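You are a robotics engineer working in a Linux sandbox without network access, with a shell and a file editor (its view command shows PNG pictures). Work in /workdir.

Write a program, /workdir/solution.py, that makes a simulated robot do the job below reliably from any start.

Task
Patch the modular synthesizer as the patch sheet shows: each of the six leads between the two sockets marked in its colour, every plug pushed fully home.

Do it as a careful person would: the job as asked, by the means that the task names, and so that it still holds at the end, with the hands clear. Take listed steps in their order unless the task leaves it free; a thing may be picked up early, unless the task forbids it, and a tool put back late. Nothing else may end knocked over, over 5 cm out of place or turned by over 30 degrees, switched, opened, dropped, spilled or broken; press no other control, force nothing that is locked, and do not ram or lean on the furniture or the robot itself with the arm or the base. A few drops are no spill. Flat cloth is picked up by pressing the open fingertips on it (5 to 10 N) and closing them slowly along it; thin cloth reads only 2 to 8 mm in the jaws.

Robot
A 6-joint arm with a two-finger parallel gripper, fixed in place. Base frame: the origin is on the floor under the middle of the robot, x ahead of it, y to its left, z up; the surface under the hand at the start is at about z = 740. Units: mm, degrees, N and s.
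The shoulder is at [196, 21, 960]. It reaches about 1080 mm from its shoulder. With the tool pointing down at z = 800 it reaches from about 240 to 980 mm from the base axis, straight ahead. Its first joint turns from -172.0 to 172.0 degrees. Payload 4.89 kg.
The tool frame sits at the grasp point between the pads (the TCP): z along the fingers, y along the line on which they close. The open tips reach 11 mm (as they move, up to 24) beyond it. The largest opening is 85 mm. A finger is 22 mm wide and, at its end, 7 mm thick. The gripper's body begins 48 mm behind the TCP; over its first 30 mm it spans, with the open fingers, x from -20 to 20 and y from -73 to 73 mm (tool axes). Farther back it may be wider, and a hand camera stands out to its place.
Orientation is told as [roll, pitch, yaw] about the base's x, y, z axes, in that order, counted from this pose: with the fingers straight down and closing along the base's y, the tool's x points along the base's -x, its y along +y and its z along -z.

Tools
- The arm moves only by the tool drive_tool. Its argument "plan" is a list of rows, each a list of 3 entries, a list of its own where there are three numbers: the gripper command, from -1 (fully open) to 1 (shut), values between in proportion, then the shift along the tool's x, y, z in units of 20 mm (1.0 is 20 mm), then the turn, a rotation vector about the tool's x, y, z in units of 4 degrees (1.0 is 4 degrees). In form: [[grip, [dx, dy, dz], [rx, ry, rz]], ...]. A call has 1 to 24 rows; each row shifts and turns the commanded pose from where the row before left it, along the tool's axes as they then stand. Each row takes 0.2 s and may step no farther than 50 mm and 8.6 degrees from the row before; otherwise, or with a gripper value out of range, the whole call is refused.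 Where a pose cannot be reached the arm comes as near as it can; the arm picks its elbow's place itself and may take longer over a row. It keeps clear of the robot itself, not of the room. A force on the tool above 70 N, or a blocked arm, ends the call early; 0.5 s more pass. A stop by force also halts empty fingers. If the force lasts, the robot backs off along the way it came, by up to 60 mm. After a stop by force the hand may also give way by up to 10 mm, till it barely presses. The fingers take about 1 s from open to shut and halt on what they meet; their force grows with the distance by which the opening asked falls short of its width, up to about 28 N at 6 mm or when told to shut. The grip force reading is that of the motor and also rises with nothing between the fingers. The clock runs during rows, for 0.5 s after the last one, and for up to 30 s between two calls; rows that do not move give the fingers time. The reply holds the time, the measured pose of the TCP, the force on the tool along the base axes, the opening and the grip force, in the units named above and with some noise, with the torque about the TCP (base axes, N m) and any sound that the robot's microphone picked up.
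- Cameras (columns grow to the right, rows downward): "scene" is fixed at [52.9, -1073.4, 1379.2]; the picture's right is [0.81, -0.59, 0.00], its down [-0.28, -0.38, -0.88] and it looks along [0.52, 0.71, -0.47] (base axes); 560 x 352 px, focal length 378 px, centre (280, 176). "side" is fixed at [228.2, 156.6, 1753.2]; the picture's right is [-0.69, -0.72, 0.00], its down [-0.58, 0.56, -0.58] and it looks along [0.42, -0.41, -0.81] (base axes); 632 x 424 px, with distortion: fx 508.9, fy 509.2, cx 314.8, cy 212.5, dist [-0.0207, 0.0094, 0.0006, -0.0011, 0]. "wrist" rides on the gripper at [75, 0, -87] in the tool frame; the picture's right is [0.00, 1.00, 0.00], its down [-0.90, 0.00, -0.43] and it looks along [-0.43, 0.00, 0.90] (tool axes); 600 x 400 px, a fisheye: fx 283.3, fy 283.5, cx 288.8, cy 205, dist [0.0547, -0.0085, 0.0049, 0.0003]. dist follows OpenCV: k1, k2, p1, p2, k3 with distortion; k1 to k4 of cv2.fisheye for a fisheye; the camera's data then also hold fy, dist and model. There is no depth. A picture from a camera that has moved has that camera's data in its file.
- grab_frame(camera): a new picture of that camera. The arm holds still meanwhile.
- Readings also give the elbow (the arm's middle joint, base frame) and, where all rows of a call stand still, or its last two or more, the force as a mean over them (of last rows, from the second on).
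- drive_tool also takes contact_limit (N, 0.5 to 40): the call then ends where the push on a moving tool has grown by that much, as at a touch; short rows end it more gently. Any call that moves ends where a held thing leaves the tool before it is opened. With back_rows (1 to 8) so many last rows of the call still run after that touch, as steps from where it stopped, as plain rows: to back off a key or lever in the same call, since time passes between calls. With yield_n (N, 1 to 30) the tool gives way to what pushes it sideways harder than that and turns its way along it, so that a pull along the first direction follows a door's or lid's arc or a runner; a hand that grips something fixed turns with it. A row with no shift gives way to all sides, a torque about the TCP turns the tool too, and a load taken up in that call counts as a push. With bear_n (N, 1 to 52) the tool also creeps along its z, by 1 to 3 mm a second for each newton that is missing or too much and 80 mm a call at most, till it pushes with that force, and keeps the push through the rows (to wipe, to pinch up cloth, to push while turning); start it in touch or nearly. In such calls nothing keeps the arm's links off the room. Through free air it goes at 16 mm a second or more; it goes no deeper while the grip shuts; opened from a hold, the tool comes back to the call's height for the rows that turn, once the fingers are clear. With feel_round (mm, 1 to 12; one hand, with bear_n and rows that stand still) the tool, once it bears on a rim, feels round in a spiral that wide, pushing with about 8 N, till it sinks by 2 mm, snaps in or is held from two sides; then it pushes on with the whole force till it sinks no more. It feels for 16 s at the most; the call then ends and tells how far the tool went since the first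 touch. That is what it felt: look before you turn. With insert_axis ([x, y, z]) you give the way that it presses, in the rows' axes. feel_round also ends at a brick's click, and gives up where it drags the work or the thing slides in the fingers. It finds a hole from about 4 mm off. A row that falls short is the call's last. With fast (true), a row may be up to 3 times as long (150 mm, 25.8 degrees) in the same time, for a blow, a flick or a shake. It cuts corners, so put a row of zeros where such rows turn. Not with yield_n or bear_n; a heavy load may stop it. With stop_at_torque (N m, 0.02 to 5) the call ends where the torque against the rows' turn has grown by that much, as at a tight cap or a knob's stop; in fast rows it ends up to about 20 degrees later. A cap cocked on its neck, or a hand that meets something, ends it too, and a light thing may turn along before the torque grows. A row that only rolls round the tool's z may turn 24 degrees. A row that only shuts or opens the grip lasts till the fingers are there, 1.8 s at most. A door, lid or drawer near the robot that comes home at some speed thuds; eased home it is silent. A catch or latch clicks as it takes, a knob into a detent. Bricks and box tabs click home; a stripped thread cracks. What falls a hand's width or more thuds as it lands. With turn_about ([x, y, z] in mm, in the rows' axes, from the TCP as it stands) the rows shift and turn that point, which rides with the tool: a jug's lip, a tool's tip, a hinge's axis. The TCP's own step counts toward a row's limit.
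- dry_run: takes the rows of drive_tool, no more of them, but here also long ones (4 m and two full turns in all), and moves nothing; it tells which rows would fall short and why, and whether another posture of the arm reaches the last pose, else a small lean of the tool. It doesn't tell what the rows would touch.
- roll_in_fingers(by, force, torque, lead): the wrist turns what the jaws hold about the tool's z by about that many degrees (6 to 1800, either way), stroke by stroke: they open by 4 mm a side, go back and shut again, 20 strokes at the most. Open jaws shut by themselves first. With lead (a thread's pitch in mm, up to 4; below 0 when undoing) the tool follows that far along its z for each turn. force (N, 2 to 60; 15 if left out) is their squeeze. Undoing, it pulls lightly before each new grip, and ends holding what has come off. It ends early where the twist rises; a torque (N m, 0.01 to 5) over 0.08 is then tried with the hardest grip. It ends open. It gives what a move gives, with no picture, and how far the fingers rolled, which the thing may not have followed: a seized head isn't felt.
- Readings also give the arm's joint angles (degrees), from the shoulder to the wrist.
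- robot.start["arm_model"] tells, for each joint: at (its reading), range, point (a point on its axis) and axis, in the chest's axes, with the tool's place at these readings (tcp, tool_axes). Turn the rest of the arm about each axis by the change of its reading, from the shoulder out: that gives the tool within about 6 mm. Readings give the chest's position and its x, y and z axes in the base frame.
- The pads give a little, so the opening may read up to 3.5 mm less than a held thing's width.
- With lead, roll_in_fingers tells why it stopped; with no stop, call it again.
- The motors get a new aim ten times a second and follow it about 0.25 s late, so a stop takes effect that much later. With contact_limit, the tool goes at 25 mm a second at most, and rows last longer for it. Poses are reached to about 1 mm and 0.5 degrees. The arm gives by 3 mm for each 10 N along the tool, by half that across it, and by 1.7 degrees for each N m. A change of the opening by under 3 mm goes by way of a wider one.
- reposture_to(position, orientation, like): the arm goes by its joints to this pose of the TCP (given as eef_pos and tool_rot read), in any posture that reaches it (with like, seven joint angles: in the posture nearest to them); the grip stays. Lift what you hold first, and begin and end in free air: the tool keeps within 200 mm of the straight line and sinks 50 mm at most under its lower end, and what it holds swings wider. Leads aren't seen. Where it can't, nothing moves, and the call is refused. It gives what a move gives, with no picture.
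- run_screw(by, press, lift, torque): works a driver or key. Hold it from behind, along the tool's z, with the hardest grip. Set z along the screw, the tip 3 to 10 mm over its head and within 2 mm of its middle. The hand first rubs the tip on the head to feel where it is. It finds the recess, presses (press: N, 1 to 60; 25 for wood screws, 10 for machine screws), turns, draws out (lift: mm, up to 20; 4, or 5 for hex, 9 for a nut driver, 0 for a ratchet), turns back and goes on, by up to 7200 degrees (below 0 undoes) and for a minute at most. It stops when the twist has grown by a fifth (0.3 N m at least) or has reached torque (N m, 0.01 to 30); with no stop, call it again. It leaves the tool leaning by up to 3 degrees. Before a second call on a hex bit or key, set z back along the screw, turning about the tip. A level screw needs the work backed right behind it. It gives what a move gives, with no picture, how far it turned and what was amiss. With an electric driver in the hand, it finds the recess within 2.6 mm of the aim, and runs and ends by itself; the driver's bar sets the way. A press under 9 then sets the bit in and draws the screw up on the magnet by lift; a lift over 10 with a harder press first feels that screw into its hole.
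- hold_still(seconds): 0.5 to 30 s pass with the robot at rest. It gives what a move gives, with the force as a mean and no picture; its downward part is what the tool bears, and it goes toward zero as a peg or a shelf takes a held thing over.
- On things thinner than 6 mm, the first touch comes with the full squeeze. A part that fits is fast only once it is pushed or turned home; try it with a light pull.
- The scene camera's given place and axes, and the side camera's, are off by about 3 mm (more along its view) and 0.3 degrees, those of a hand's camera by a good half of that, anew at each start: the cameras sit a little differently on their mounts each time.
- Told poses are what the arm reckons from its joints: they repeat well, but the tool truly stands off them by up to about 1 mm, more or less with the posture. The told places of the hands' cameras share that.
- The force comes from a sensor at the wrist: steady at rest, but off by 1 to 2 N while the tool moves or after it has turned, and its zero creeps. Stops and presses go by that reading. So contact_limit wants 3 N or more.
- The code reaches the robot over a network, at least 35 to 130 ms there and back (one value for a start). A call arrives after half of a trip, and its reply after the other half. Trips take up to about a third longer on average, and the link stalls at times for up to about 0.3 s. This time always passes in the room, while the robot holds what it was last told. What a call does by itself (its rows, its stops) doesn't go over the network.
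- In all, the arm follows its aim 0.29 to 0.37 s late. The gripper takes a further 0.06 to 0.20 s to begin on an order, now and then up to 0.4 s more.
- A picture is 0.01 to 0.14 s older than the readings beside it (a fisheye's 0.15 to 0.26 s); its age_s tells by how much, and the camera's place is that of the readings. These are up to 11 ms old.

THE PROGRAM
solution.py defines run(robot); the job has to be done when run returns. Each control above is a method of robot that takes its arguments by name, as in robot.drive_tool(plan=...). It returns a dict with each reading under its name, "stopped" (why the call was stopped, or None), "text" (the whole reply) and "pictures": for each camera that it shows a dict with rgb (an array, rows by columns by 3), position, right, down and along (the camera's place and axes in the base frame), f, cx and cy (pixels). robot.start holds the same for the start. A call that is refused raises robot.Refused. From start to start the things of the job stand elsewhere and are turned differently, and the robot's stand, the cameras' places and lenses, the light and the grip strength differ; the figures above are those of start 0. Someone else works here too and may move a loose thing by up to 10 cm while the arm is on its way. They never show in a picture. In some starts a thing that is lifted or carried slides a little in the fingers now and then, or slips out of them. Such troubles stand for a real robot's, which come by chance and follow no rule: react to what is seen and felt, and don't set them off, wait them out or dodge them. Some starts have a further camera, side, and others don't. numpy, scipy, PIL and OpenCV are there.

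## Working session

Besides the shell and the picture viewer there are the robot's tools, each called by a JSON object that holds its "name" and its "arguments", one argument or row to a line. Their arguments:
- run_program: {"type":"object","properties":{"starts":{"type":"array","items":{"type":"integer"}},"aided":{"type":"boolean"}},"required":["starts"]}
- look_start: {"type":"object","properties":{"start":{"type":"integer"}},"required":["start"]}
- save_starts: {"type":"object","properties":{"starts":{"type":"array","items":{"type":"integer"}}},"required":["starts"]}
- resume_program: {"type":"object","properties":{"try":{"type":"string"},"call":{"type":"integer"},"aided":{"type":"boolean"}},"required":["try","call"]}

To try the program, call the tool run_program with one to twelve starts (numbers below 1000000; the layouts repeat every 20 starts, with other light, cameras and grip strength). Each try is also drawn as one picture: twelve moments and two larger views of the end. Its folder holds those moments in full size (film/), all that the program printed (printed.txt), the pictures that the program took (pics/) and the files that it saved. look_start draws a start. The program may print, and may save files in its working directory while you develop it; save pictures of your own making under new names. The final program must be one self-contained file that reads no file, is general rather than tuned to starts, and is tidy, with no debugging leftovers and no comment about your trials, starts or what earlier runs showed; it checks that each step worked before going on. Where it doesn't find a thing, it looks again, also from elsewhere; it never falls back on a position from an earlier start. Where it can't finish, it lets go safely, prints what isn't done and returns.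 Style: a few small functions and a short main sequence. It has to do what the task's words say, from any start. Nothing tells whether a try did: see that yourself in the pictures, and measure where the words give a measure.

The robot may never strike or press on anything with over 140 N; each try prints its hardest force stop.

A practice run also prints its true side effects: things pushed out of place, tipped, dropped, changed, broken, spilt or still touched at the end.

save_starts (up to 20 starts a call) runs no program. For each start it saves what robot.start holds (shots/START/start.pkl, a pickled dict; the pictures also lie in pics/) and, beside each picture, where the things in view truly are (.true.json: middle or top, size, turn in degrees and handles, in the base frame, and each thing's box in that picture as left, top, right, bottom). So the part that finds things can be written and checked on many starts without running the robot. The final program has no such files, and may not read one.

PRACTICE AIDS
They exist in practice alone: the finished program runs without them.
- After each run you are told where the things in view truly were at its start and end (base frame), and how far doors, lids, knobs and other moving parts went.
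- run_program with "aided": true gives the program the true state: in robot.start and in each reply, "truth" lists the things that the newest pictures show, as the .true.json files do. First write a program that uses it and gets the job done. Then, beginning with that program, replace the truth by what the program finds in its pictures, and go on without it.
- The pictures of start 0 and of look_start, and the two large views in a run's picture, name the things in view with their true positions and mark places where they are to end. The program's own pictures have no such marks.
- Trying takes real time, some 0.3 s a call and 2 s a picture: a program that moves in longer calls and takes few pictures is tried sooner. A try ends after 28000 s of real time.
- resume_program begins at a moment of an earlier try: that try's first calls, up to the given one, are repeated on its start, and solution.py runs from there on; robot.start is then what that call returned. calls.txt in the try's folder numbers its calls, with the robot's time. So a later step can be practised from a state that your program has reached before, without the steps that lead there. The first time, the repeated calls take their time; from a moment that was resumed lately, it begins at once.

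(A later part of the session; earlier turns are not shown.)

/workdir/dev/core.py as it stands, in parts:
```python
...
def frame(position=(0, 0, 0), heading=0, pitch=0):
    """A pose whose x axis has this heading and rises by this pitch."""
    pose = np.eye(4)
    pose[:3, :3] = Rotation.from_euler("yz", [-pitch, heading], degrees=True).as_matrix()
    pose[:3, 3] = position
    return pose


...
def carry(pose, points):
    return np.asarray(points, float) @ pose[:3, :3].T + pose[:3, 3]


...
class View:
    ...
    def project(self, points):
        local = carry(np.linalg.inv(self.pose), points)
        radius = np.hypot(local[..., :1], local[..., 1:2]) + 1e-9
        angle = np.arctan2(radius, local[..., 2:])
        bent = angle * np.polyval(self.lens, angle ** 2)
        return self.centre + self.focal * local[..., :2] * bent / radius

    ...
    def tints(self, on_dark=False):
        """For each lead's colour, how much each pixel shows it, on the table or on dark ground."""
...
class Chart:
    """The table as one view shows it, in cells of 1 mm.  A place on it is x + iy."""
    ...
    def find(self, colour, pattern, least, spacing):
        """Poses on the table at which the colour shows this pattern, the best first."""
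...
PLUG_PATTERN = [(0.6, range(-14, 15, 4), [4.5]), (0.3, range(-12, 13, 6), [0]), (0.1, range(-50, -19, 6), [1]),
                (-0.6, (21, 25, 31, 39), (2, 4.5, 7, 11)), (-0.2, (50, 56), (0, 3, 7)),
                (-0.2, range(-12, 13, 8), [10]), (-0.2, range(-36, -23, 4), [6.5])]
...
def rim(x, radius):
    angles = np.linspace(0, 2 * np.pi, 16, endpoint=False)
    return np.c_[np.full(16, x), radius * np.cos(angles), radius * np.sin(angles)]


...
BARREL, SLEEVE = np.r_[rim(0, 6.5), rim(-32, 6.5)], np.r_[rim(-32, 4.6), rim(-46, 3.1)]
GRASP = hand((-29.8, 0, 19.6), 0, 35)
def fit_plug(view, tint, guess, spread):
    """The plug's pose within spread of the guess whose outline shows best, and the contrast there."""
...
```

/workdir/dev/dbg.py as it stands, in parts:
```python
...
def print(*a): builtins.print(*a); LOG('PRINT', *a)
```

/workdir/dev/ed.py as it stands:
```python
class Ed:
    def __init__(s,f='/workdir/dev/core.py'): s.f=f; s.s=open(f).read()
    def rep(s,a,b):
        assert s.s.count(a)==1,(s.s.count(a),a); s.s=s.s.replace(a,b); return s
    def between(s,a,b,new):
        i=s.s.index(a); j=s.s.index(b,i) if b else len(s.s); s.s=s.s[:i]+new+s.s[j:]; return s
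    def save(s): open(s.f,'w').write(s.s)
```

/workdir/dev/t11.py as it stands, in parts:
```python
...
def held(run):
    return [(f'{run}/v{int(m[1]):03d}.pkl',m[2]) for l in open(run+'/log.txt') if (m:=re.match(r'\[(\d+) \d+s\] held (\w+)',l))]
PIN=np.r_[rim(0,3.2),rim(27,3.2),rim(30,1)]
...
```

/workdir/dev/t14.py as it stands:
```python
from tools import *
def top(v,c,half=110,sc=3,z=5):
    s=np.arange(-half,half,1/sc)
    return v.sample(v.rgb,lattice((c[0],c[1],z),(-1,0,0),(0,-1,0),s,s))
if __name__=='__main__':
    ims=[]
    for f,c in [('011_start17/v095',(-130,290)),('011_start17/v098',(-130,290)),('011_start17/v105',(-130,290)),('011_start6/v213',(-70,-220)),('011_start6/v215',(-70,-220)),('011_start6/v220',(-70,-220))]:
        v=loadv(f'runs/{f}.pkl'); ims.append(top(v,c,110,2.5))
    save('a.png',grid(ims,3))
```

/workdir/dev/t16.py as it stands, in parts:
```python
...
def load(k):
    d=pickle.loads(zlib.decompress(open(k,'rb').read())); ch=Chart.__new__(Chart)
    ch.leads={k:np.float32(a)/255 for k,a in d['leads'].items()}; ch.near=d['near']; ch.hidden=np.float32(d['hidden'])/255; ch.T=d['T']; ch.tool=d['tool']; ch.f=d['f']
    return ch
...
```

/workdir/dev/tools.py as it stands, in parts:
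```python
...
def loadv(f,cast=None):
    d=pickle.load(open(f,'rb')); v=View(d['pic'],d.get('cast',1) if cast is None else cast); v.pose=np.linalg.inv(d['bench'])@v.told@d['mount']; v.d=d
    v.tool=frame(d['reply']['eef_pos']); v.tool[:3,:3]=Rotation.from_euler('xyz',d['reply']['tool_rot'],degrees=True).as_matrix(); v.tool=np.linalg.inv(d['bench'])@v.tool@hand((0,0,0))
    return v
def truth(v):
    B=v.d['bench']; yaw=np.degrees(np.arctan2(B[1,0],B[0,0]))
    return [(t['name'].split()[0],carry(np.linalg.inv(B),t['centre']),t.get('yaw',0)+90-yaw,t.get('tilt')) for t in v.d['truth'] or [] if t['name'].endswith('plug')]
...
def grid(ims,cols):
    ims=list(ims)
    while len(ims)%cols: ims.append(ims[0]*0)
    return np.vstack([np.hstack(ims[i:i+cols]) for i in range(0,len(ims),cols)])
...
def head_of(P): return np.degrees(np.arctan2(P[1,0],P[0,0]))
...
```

View /workdir/tmp/a.png

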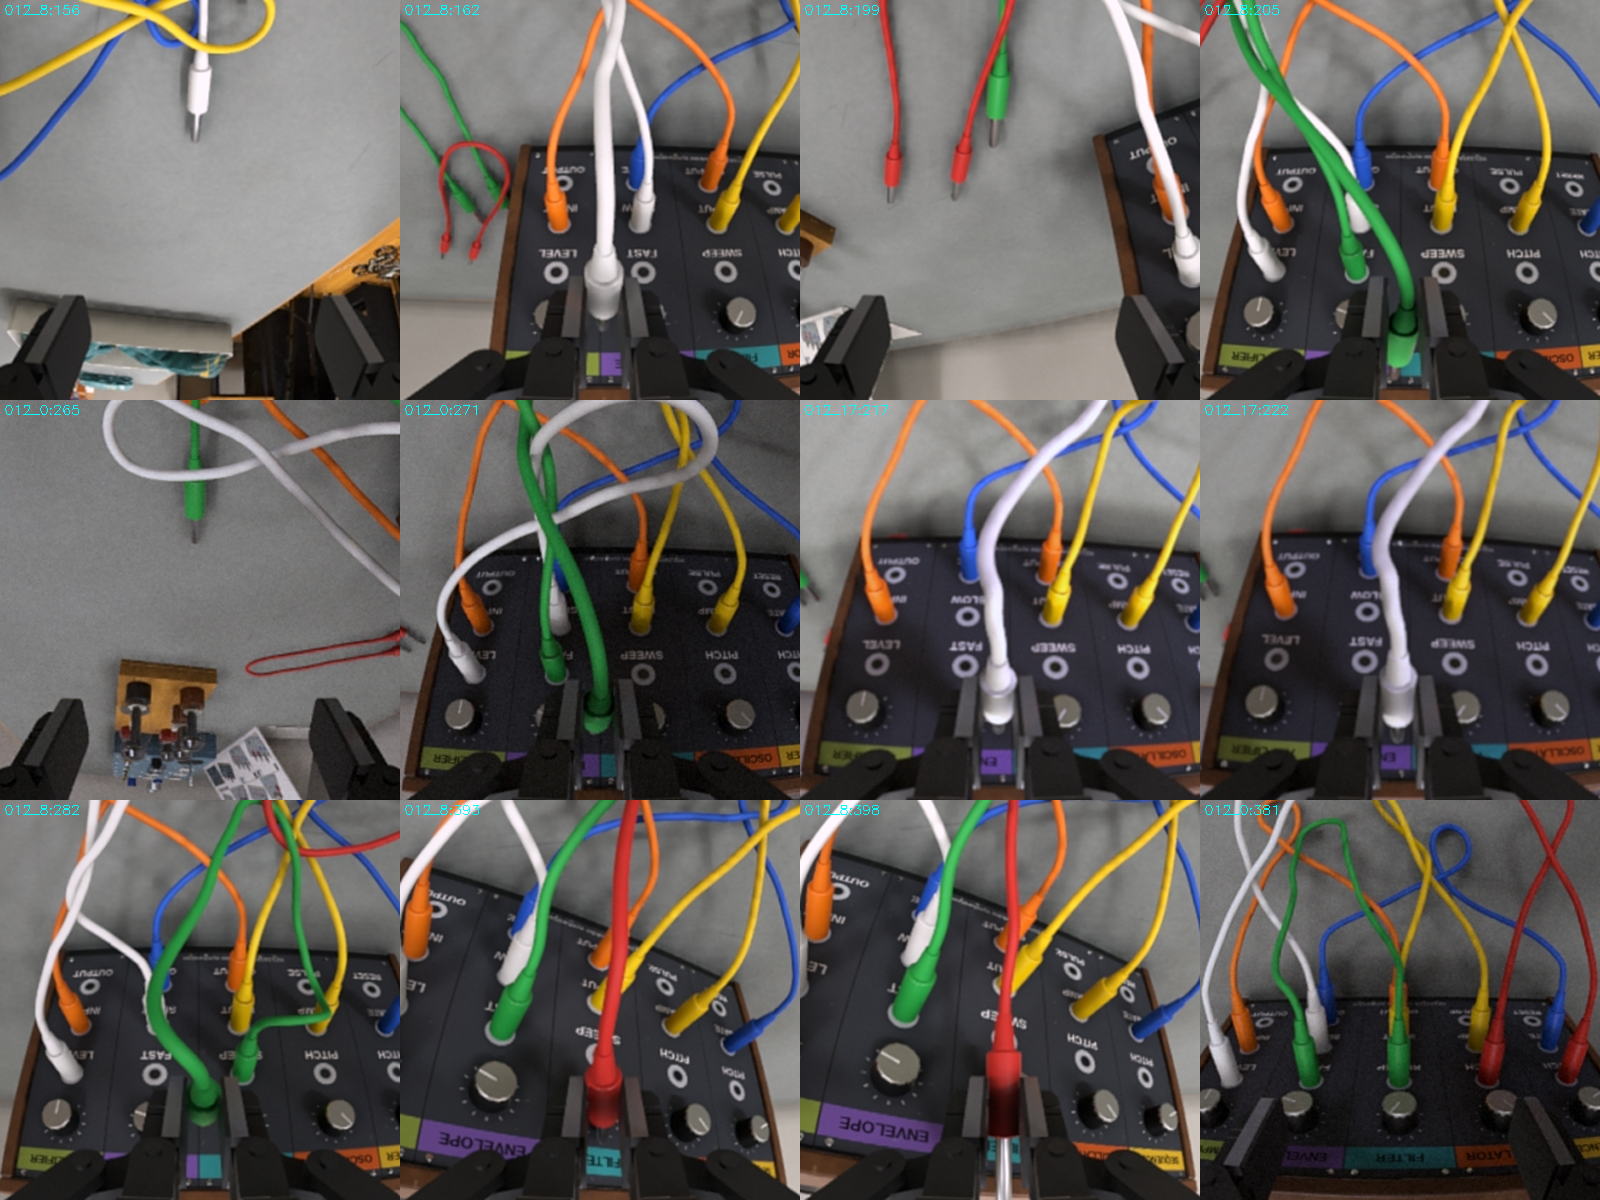

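```bash
cd /workdir; cat > dev/t23.py <<'E'
# close-up fits vs truth
from t14 import *
import re
def closeups(pat):
    out=[]
    for lg in sorted(glob.glob(f'/workdir/runs/{pat}/log.txt')):
        for l in open(lg):
            m=re.match(r'\[(\d+) \d+s\] aim (\w+) from \(-?\d+,-?\d+,1[56]\d\) \(',l)
            if m and m[2]!='orange' and not ('011_start17' in lg and int(m[1])>90 or '011_start6' in lg and int(m[1])>221 or '012_start17' in lg and int(m[1])>450): out.append((lg[:-7]+f'v{int(m[1]):03d}.pkl',m[2]))
    return out
def prep(a):
    f,col=a; v=loadv(f); ch=Chart(v,v.tool); F=ch.find(col,PLUG_PATTERN,0.73,20)[:2]
    if not F: return
    P=min(F,key=lambda P:np.linalg.norm((P-v.tool)[:2,3]))@frame((16,0,6.5)); T=[t for t in truth(v) if t[0]==col]
    if not T: return
    t=min(T,key=lambda t:np.linalg.norm(t[1]-carry(P,(-8,0,0))))
    if np.linalg.norm(t[1]-carry(P,(-8,0,0)))<25: return f,col,P,t
def err(P,t): return np.r_[carry(np.linalg.inv(P),t[1])+(8,0,0),(t[2]-head_of(P)+90)%180-90]
def overlay(v,Ps,im=None,half=60,sc=2.5):
    im=v.rgb if im is None else np.dstack([im*255]*3); c=v.project(carry(Ps[0],(-16,0,0)))
    M=np.float32([[sc,0,(half-c[0])*sc],[0,sc,(half-c[1])*sc]]); o=np.uint8(cv2.warpAffine(im,M,(int(2*half*sc),)*2,flags=cv2.INTER_CUBIC).clip(0,255))
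    for P,k in zip(Ps,((255,0,255),(0,255,255))):
        for part in (BARREL,SLEEVE): cv2.polylines(o,[cv2.convexHull(np.int32(((v.project(carry(P,part))-c+half)*sc).round()))],1,k,1)
    return o
def one(d):
    f,col,P,t=d; v=loadv(f); Q,c=fit_plug(v,v.tints()[col],P,(8,4,0,0,0,8)); return Q,c
if __name__=='__main__':
    from multiprocessing import Pool
    with Pool(2) as p:
        D=[d for d in p.map(prep,closeups('01[12]_*')) if d]; pickle.dump(D,open('/workdir/tmp/close.pkl','wb')); R=p.map(one,D)
    ims=[]; E=np.array([err(Q,d[3]) for d,(Q,c) in zip(D,R)]); print(len(D),np.median(E,0).round(1),np.percentile(abs(E),[50,90],0).round(1))
    for d,(Q,c) in zip(D,R):
        e=err(Q,d[3])
        if abs(e[0])>3 or abs(e[1])>2:
            print(d[0][14:],d[1],err(d[2],d[3]).round(1),e.round(1),round(c,2),d[3][3]); v=loadv(d[0]); ims+=[overlay(v,[Q]),overlay(v,[Q],v.tints()[d[1]])]
    save('a.png',grid(ims[:24],6))
E
time python3 dev/t23.py
```

```text
146 [-0.5 -0.1  0.3  0. ] [[0.6 0.5 0.5 0.4]
 [2.5 1.6 1.2 3.5]]
011_start12/v180.pkl white [-3.8 -1.1 -0.1 -0.4] [-3.3 -1.4 -0.1  0.2] 0.57 89
011_start6/v164.pkl white [-5.5 -0.2 -0.6 -3. ] [-3.6 -0.3 -0.6 -1.2] 0.55 90
012_start0/v172.pkl yellow [11.2  4.8  4.9  3.3] [ 5.8  1.5  4.9 -0.1] 0.69 91
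012_start0/v407.pkl white [-7.9 -0.9  0.9  5.3] [-4.3  0.   0.9  5.7] 0.39 83
012_start0/v776.pkl white [-3.6  0.2  0.9 -0.7] [-3.5 -0.7  0.9 -0.7] 0.62 90
012_start0/v804.pkl green [ -5.3   1.2  14.9 -15.7] [ -3.2   0.9  14.9 -14.5] 0.79 115
012_start0/v813.pkl green [-4.5 -0.3  8.9 -4.7] [-3.   0.1  8.9 -3.6] 0.83 101
012_start10/v106.pkl yellow [ -5.4 -14.5   0.4  67. ] [ -4.7 -15.3   0.4  66.1] 0.19 90
012_start10/v117.pkl yellow [-4.5 -4.4  0.4 58. ] [-7.1 -2.9  0.4 56.8] 0.28 90
012_start6/v136.pkl white [-5.2 -1.5 -0.2 -1.1] [-5.  -1.7 -0.2  0.6] 0.59 90
012_start8/v027.pkl blue [-3.7 -2.3  0.9  1.1] [ 0.1 -2.   0.9 -0.4] 0.8 88
012_start8/v106.pkl yellow [-2.5 -1.6 -0.1 -0.9] [ 0.1 -2.2 -0.1 -0. ] 0.67 90
012_start8/v123.pkl yellow [-5.  -0.9  0.9  0.1] [-1.4 -2.   0.9 -1. ] 0.77 90
012_start8/v156.pkl white [-6.8 -2.9  0.9  1.1] [-7.8 -2.1  0.9  0.2] 0.56 90
012_start8/v182.pkl green [-2.2 -3.4 -0.1  0.1] [ 0.8 -2.3 -0.1 -0.9] 0.84 90
012_start8/v257.pkl green [-4.5 -2.   0.9  0.1] [-0.6 -2.1  0.9 -0.1] 0.82 90
012_start8/v276.pkl green [-7.8 -2.4  1.9  5.1] [-2.8 -2.2  1.9  4.8] 0.76 83
012_start8/v457.pkl red [  4.3  -2.5  -0.1 -20.9] [  3.7  -1.5  -0.1 -20.1] 0.3 90
real	1m31.490s
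user	2m45.308s
sys	0m12.345s
```

View /workdir/tmp/a.png

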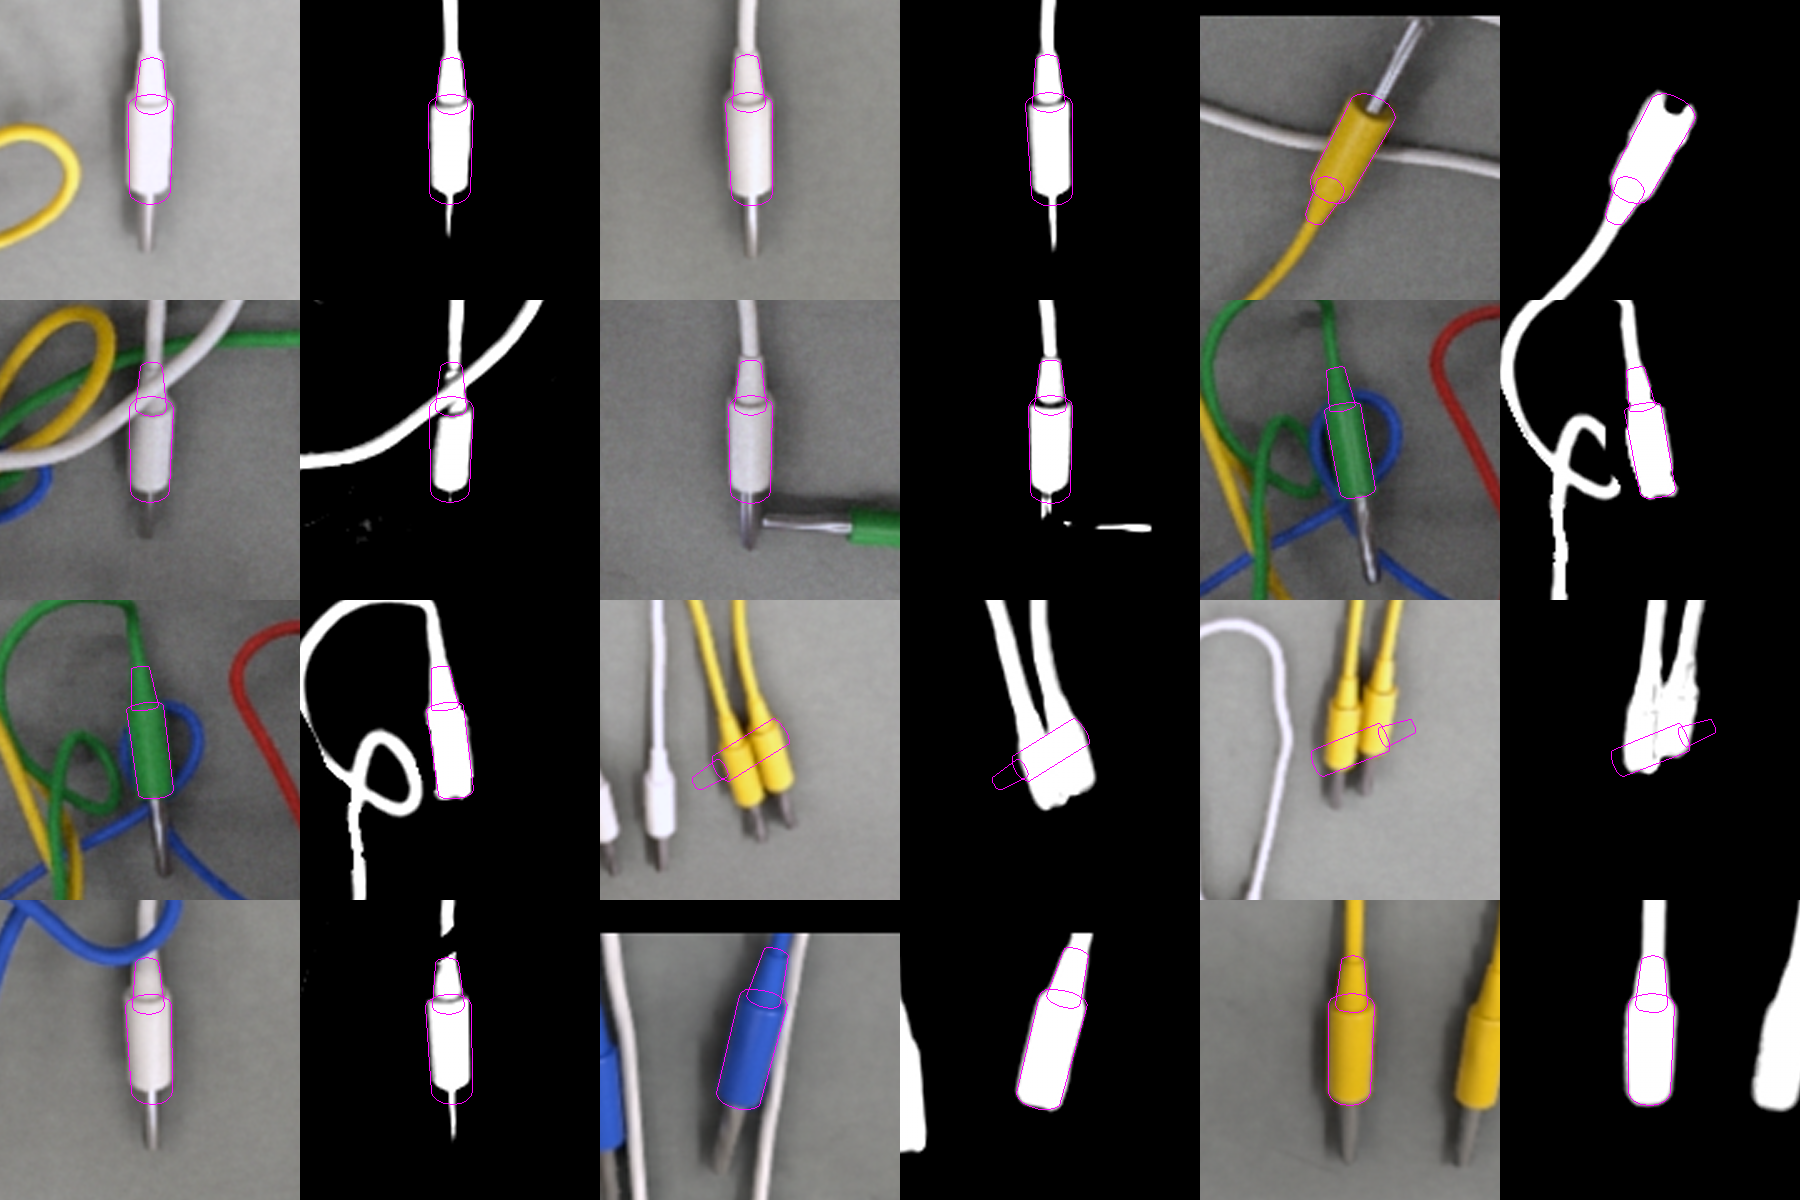

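```bash
cd /workdir; cat dev/t12.py; cd dev; python3 - <<'E'
from ed import Ed
e=Ed()
e.rep("np.r_[rim(-32, 4.6), rim(-46, 3.1)]","np.r_[rim(-18, 6.1), rim(-46, 3.1)]")
e.save()
E
cd ..; cat > dev/t24.py <<'E'
from t23 import *
def two(d):
    f,col,P,t=d; v=loadv(f); T=v.tints()[col]; R=[]
    for tt in (T,cv2.morphologyEx(T,cv2.MORPH_CLOSE,np.ones((3,3))),v.tints(True)[col]):
        Q,c=fit_plug(v,tt,P,(10,4,0,0,0,8)); R.append(np.r_[err(Q,t)[0],c])
    return R
if __name__=='__main__':
    from multiprocessing import Pool
    D=pickle.load(open('/workdir/tmp/close.pkl','rb')); D=[d for d in D if d[1]=='white']
    with Pool(2) as p: R=np.array(p.map(two,D))
    print(np.percentile(abs(R[...,0]),[50,80,90,100],0).round(1)); print(np.percentile(R[...,1],[0,10,50],0).round(2))
    for d,r in zip(D,R):
        if abs(r[:,0]).max()>2.5: print(d[0][14:],r.round(1).tolist())
E
time python3 dev/t24.py
```

```text
from t11 import *
L=held('runs/009_start12')+held('runs/009_start17')+held('runs/009_start6')
L=[(loadv(f),c) for f,c in L]+[(loadv(sorted(glob.glob(f'runs/008_start{s}/v*.pkl'))[k],cast_s(s)),'white') for s in (0,8,17) for k in (-1,-10)]
for v,col in L:
    P,q=fit_plug(v,v.tints(True)[col],v.tool@np.linalg.inv(GRASP),(0,3,8,0,20,2)); E=GRASP@np.linalg.inv(v.tool)@P
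    print(col,(carry(E,(30,0,0))-(30,0,0)).round(1),np.degrees(E[2,0]).round(1),q.round(2),[((t[1]-carry(P,(-8,0,0))).round(1).tolist(),t[3]-90) for t in truth(v) if t[0]==col and np.linalg.norm(t[1]-P[:3,3])<20])
[[0.7 0.7 0.7]
 [1.3 1.3 1.4]
 [3.  3.  1.6]
 [7.7 7.7 4.8]]
[[0.44 0.45 0.3 ]
 [0.54 0.54 0.32]
 [0.65 0.65 0.36]]
011_start6/v164.pkl [[-3.5, 0.5], [-5.2, 0.6], [-1.0, 0.4]]
012_start0/v776.pkl [[-3.5, 0.6], [-3.5, 0.6], [-0.2, 0.4]]
012_start6/v136.pkl [[-4.9, 0.6], [-4.9, 0.6], [-1.7, 0.4]]
012_start8/v156.pkl [[-7.7, 0.6], [-7.7, 0.6], [-4.8, 0.3]]
real	0m47.660s
user	1m21.757s
sys	0m0.908s
```

```bash
cd /workdir; cat > dev/t24.py <<'E'
from t23 import *
def two(d):
    f,col,P,t=d; v=loadv(f); R=[]
    Q,c=fit_plug(v,v.tints(True)[col],P@frame((-3,0,0)),(12,4,0,0,0,8)); return np.r_[err(Q,t),c]
if __name__=='__main__':
    from multiprocessing import Pool
    D=pickle.load(open('/workdir/tmp/close.pkl','rb'))
    with Pool(2) as p: R=np.array(p.map(two,D))
    print(np.median([err(d[2],d[3]) for d in D],0))
    print(np.percentile(abs(R),[50,80,90],0).round(1)); print(np.sort(R[:,4])[:14].round(2))
    for d,r in zip(D,R):
        if abs(r[0])>2.5 or r[4]<.3: print(d[0][14:],d[1],r.round(2).tolist())
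E
time python3 dev/t24.py
cat > dev/t25.py <<'E'
# in-hand fits vs truth
from t23 import *
def helds(pat):
    out=[]
    for lg in sorted(glob.glob(f'/workdir/runs/{pat}/log.txt')):
        for l in open(lg):
            m=re.match(r'\[(\d+) \d+s\] held (\w+)',l)
            if m and l.rstrip().endswith(']'): out.append((lg[:-7]+f'v{int(m[1]):03d}.pkl',m[2]))
    return out
def tru(v,col):
    G=v.tool@np.linalg.inv(GRASP); t=min([t for t in truth(v) if t[0]==col],key=lambda t:np.linalg.norm(t[1]-G[:3,3]))
    return G,frame(t[1],0,t[3]-90)@frame((8,0,0))
VAR=[(0,3,8,0,20,2),(20,3,10,0,20,2),(20,3,20,0,30,2)]
def three(a):
    f,col=a; v=loadv(f); G,T=tru(v,col); t=v.tints(True)[col]; R=[]
    for sp in VAR:
        Q,c=fit_plug(v,t,G,sp); R.append(np.r_[carry(T,(30,0,0))-carry(Q,(30,0,0)),np.degrees(T[2,0]-Q[2,0]),c,(Q-G)[[0,2],3]])
    return np.r_[(T-G)[[0,2],3],np.degrees(np.arcsin(T[2,0]))],np.array(R)
if __name__=='__main__':
    from multiprocessing import Pool
    D=helds('012_*')
    with Pool(2) as p: R=p.map(three,D)
    E=np.array([r[1] for r in R]); np.set_printoptions(linewidth=200,suppress=True)
    print(len(D)); print(np.percentile(abs(E[...,:4]),[50,80],0).round(1).transpose(1,0,2).reshape(len(VAR),-1))
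    for d,(t,r) in zip(D,R):
        if abs(r[:,2]).max()>2.2 or abs(r[:,0]).max()>5: print(d[0][18:-4],d[1][0],t.round(),*[f'| {x[0]:.0f} {x[2]:.1f} {x[3]:.0f}° {x[4]:.2f}' for x in r])
E
time python3 dev/t25.py
```

```text
[-3.79164316 -0.14878936  0.3270782  -0.01447327]
[[0.6 0.5 0.5 0.4 0.6]
 [1.4 1.1 0.9 1.  0.6]
 [1.9 1.6 1.2 3.1 0.7]]
[0.19 0.24 0.25 0.29 0.3  0.3  0.31 0.31 0.32 0.32 0.32 0.32 0.33 0.33]
012_start0/v159.pkl yellow [-2.67, 0.22, 4.93, 0.67, 0.63]
012_start0/v172.pkl yellow [5.78, 1.52, 4.93, -0.17, 0.59]
012_start0/v804.pkl green [-3.44, 0.87, 14.93, -14.67, 0.78]
012_start0/v813.pkl green [-3.06, 0.18, 8.93, -3.18, 0.78]
012_start0/v885.pkl green [4.35, 0.21, 0.93, 0.24, 0.54]
012_start10/v106.pkl yellow [-4.72, -15.38, 0.44, 66.01, 0.19]
012_start10/v117.pkl yellow [-1.76, -2.5, 0.44, 57.65, 0.25]
012_start10/v187.pkl white [1.38, 0.16, 0.44, 0.09, 0.3]
012_start8/v156.pkl white [-3.9, -1.97, 0.87, -0.19, 0.33]
012_start8/v276.pkl green [-2.69, -2.02, 1.87, 5.13, 0.58]
012_start8/v441.pkl red [-2.62, -0.15, 0.87, -1.95, 0.52]
012_start8/v457.pkl red [3.86, -1.84, -0.13, -19.42, 0.24]
012_start8/v465.pkl red [-1.07, -0.09, -0.13, -19.13, 0.3]
012_start8/v488.pkl red [-2.1, 0.51, -0.13, -17.72, 0.29]
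97
[[1.  0.3 0.6 0.6 2.5 1.2 1.  1.4]
 [3.2 0.4 0.6 1.  3.9 1.2 1.1 1.5]
 [3.5 0.4 0.6 1.2 4.4 1.2 1.2 1.8]]
start0/v271 g [10.  0. -7.] | 11 -11.4 -16° 0.27 | -0 0.8 1° 0.31 | 7 -19.3 -33° 0.41
start0/v276 g [10. -1. -8.] | 11 -0.5 3° 0.30 | -3 3.7 5° 0.37 | -0 3.4 5° 0.36
start0/v413 w [-7.  1. -6.] | -7 1.3 -3° 0.33 | -6 1.4 -2° 0.33 | -5 1.3 -2° 0.33
start0/v891 g [ 1. -0.  0.] | 1 -2.3 -4° 0.39 | 2 -2.4 -4° 0.39 | 1 -2.3 -4° 0.39
start0/v896 g [1. 0. 1.] | 1 -1.8 -4° 0.36 | -5 2.8 2° 0.34 | -6 2.7 1° 0.34
start0/v901 g [1. 0. 2.] | 1 -1.6 -3° 0.36 | -4 2.9 3° 0.35 | -7 10.1 14° 0.36
start10/v069 o [-1.  0.  0.] | -1 0.4 1° 0.49 | -5 0.5 -1° 0.49 | -5 0.5 -1° 0.49
start10/v160 y [ 2. -0. -2.] | 2 0.3 2° 0.45 | -4 0.7 -1° 0.47 | -6 0.6 -2° 0.48
start10/v212 g [0. 0. 0.] | 0 0.5 1° 0.44 | -5 0.7 -1° 0.46 | -5 0.7 -1° 0.46
start17/v271 w [-11.  18.  65.] | -28 46.5 56° 0.14 | -40 47.4 51° 0.23 | -43 38.0 63° 0.44
start17/v324 w [-2.  1. -3.] | -2 -0.7 -1° 0.38 | -5 -0.5 -2° 0.38 | -5 -0.5 -2° 0.38
start8/v162 w [-8.  0.  1.] | -8 1.3 -4° 0.37 | -1 1.1 -0° 0.39 | -2 1.2 -1° 0.39
start8/v205 g [16. 16. 10.] | 16 17.5 5° 0.22 | 13 17.6 4° 0.22 | 11 17.7 3° 0.22
start8/v282 g [-1.  0. -9.] | -1 0.2 -0° 0.29 | -7 0.7 -2° 0.30 | -6 0.9 -2° 0.29
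start8/v398 r [-14.  15.  65.] | -31 45.5 47° 0.43 | -29 48.2 50° 0.44 | -31 51.5 51° 0.45
start8/v403 r [-14.  14.  65.] | -31 45.2 46° 0.44 | -28 47.6 50° 0.44 | -31 50.2 50° 0.45
start8/v408 r [-14.  14.  64.] | -30 45.1 46° 0.43 | -28 47.5 49° 0.43 | -30 50.5 51° 0.45
start8/v428 r [-4. 12. 47.] | -13 30.6 31° 0.41 | -14 31.9 32° 0.42 | -17 34.9 33° 0.43
start8/v433 r [-8. 14. 77.] | -30 35.8 42° 0.49 | -37 37.8 39° 0.57 | -41 39.8 39° 0.61
real	1m1.831s
user	1m51.421s
sys	0m1.418s

real	2m41.235s
user	5m3.144s
sys	0m2.653s
```

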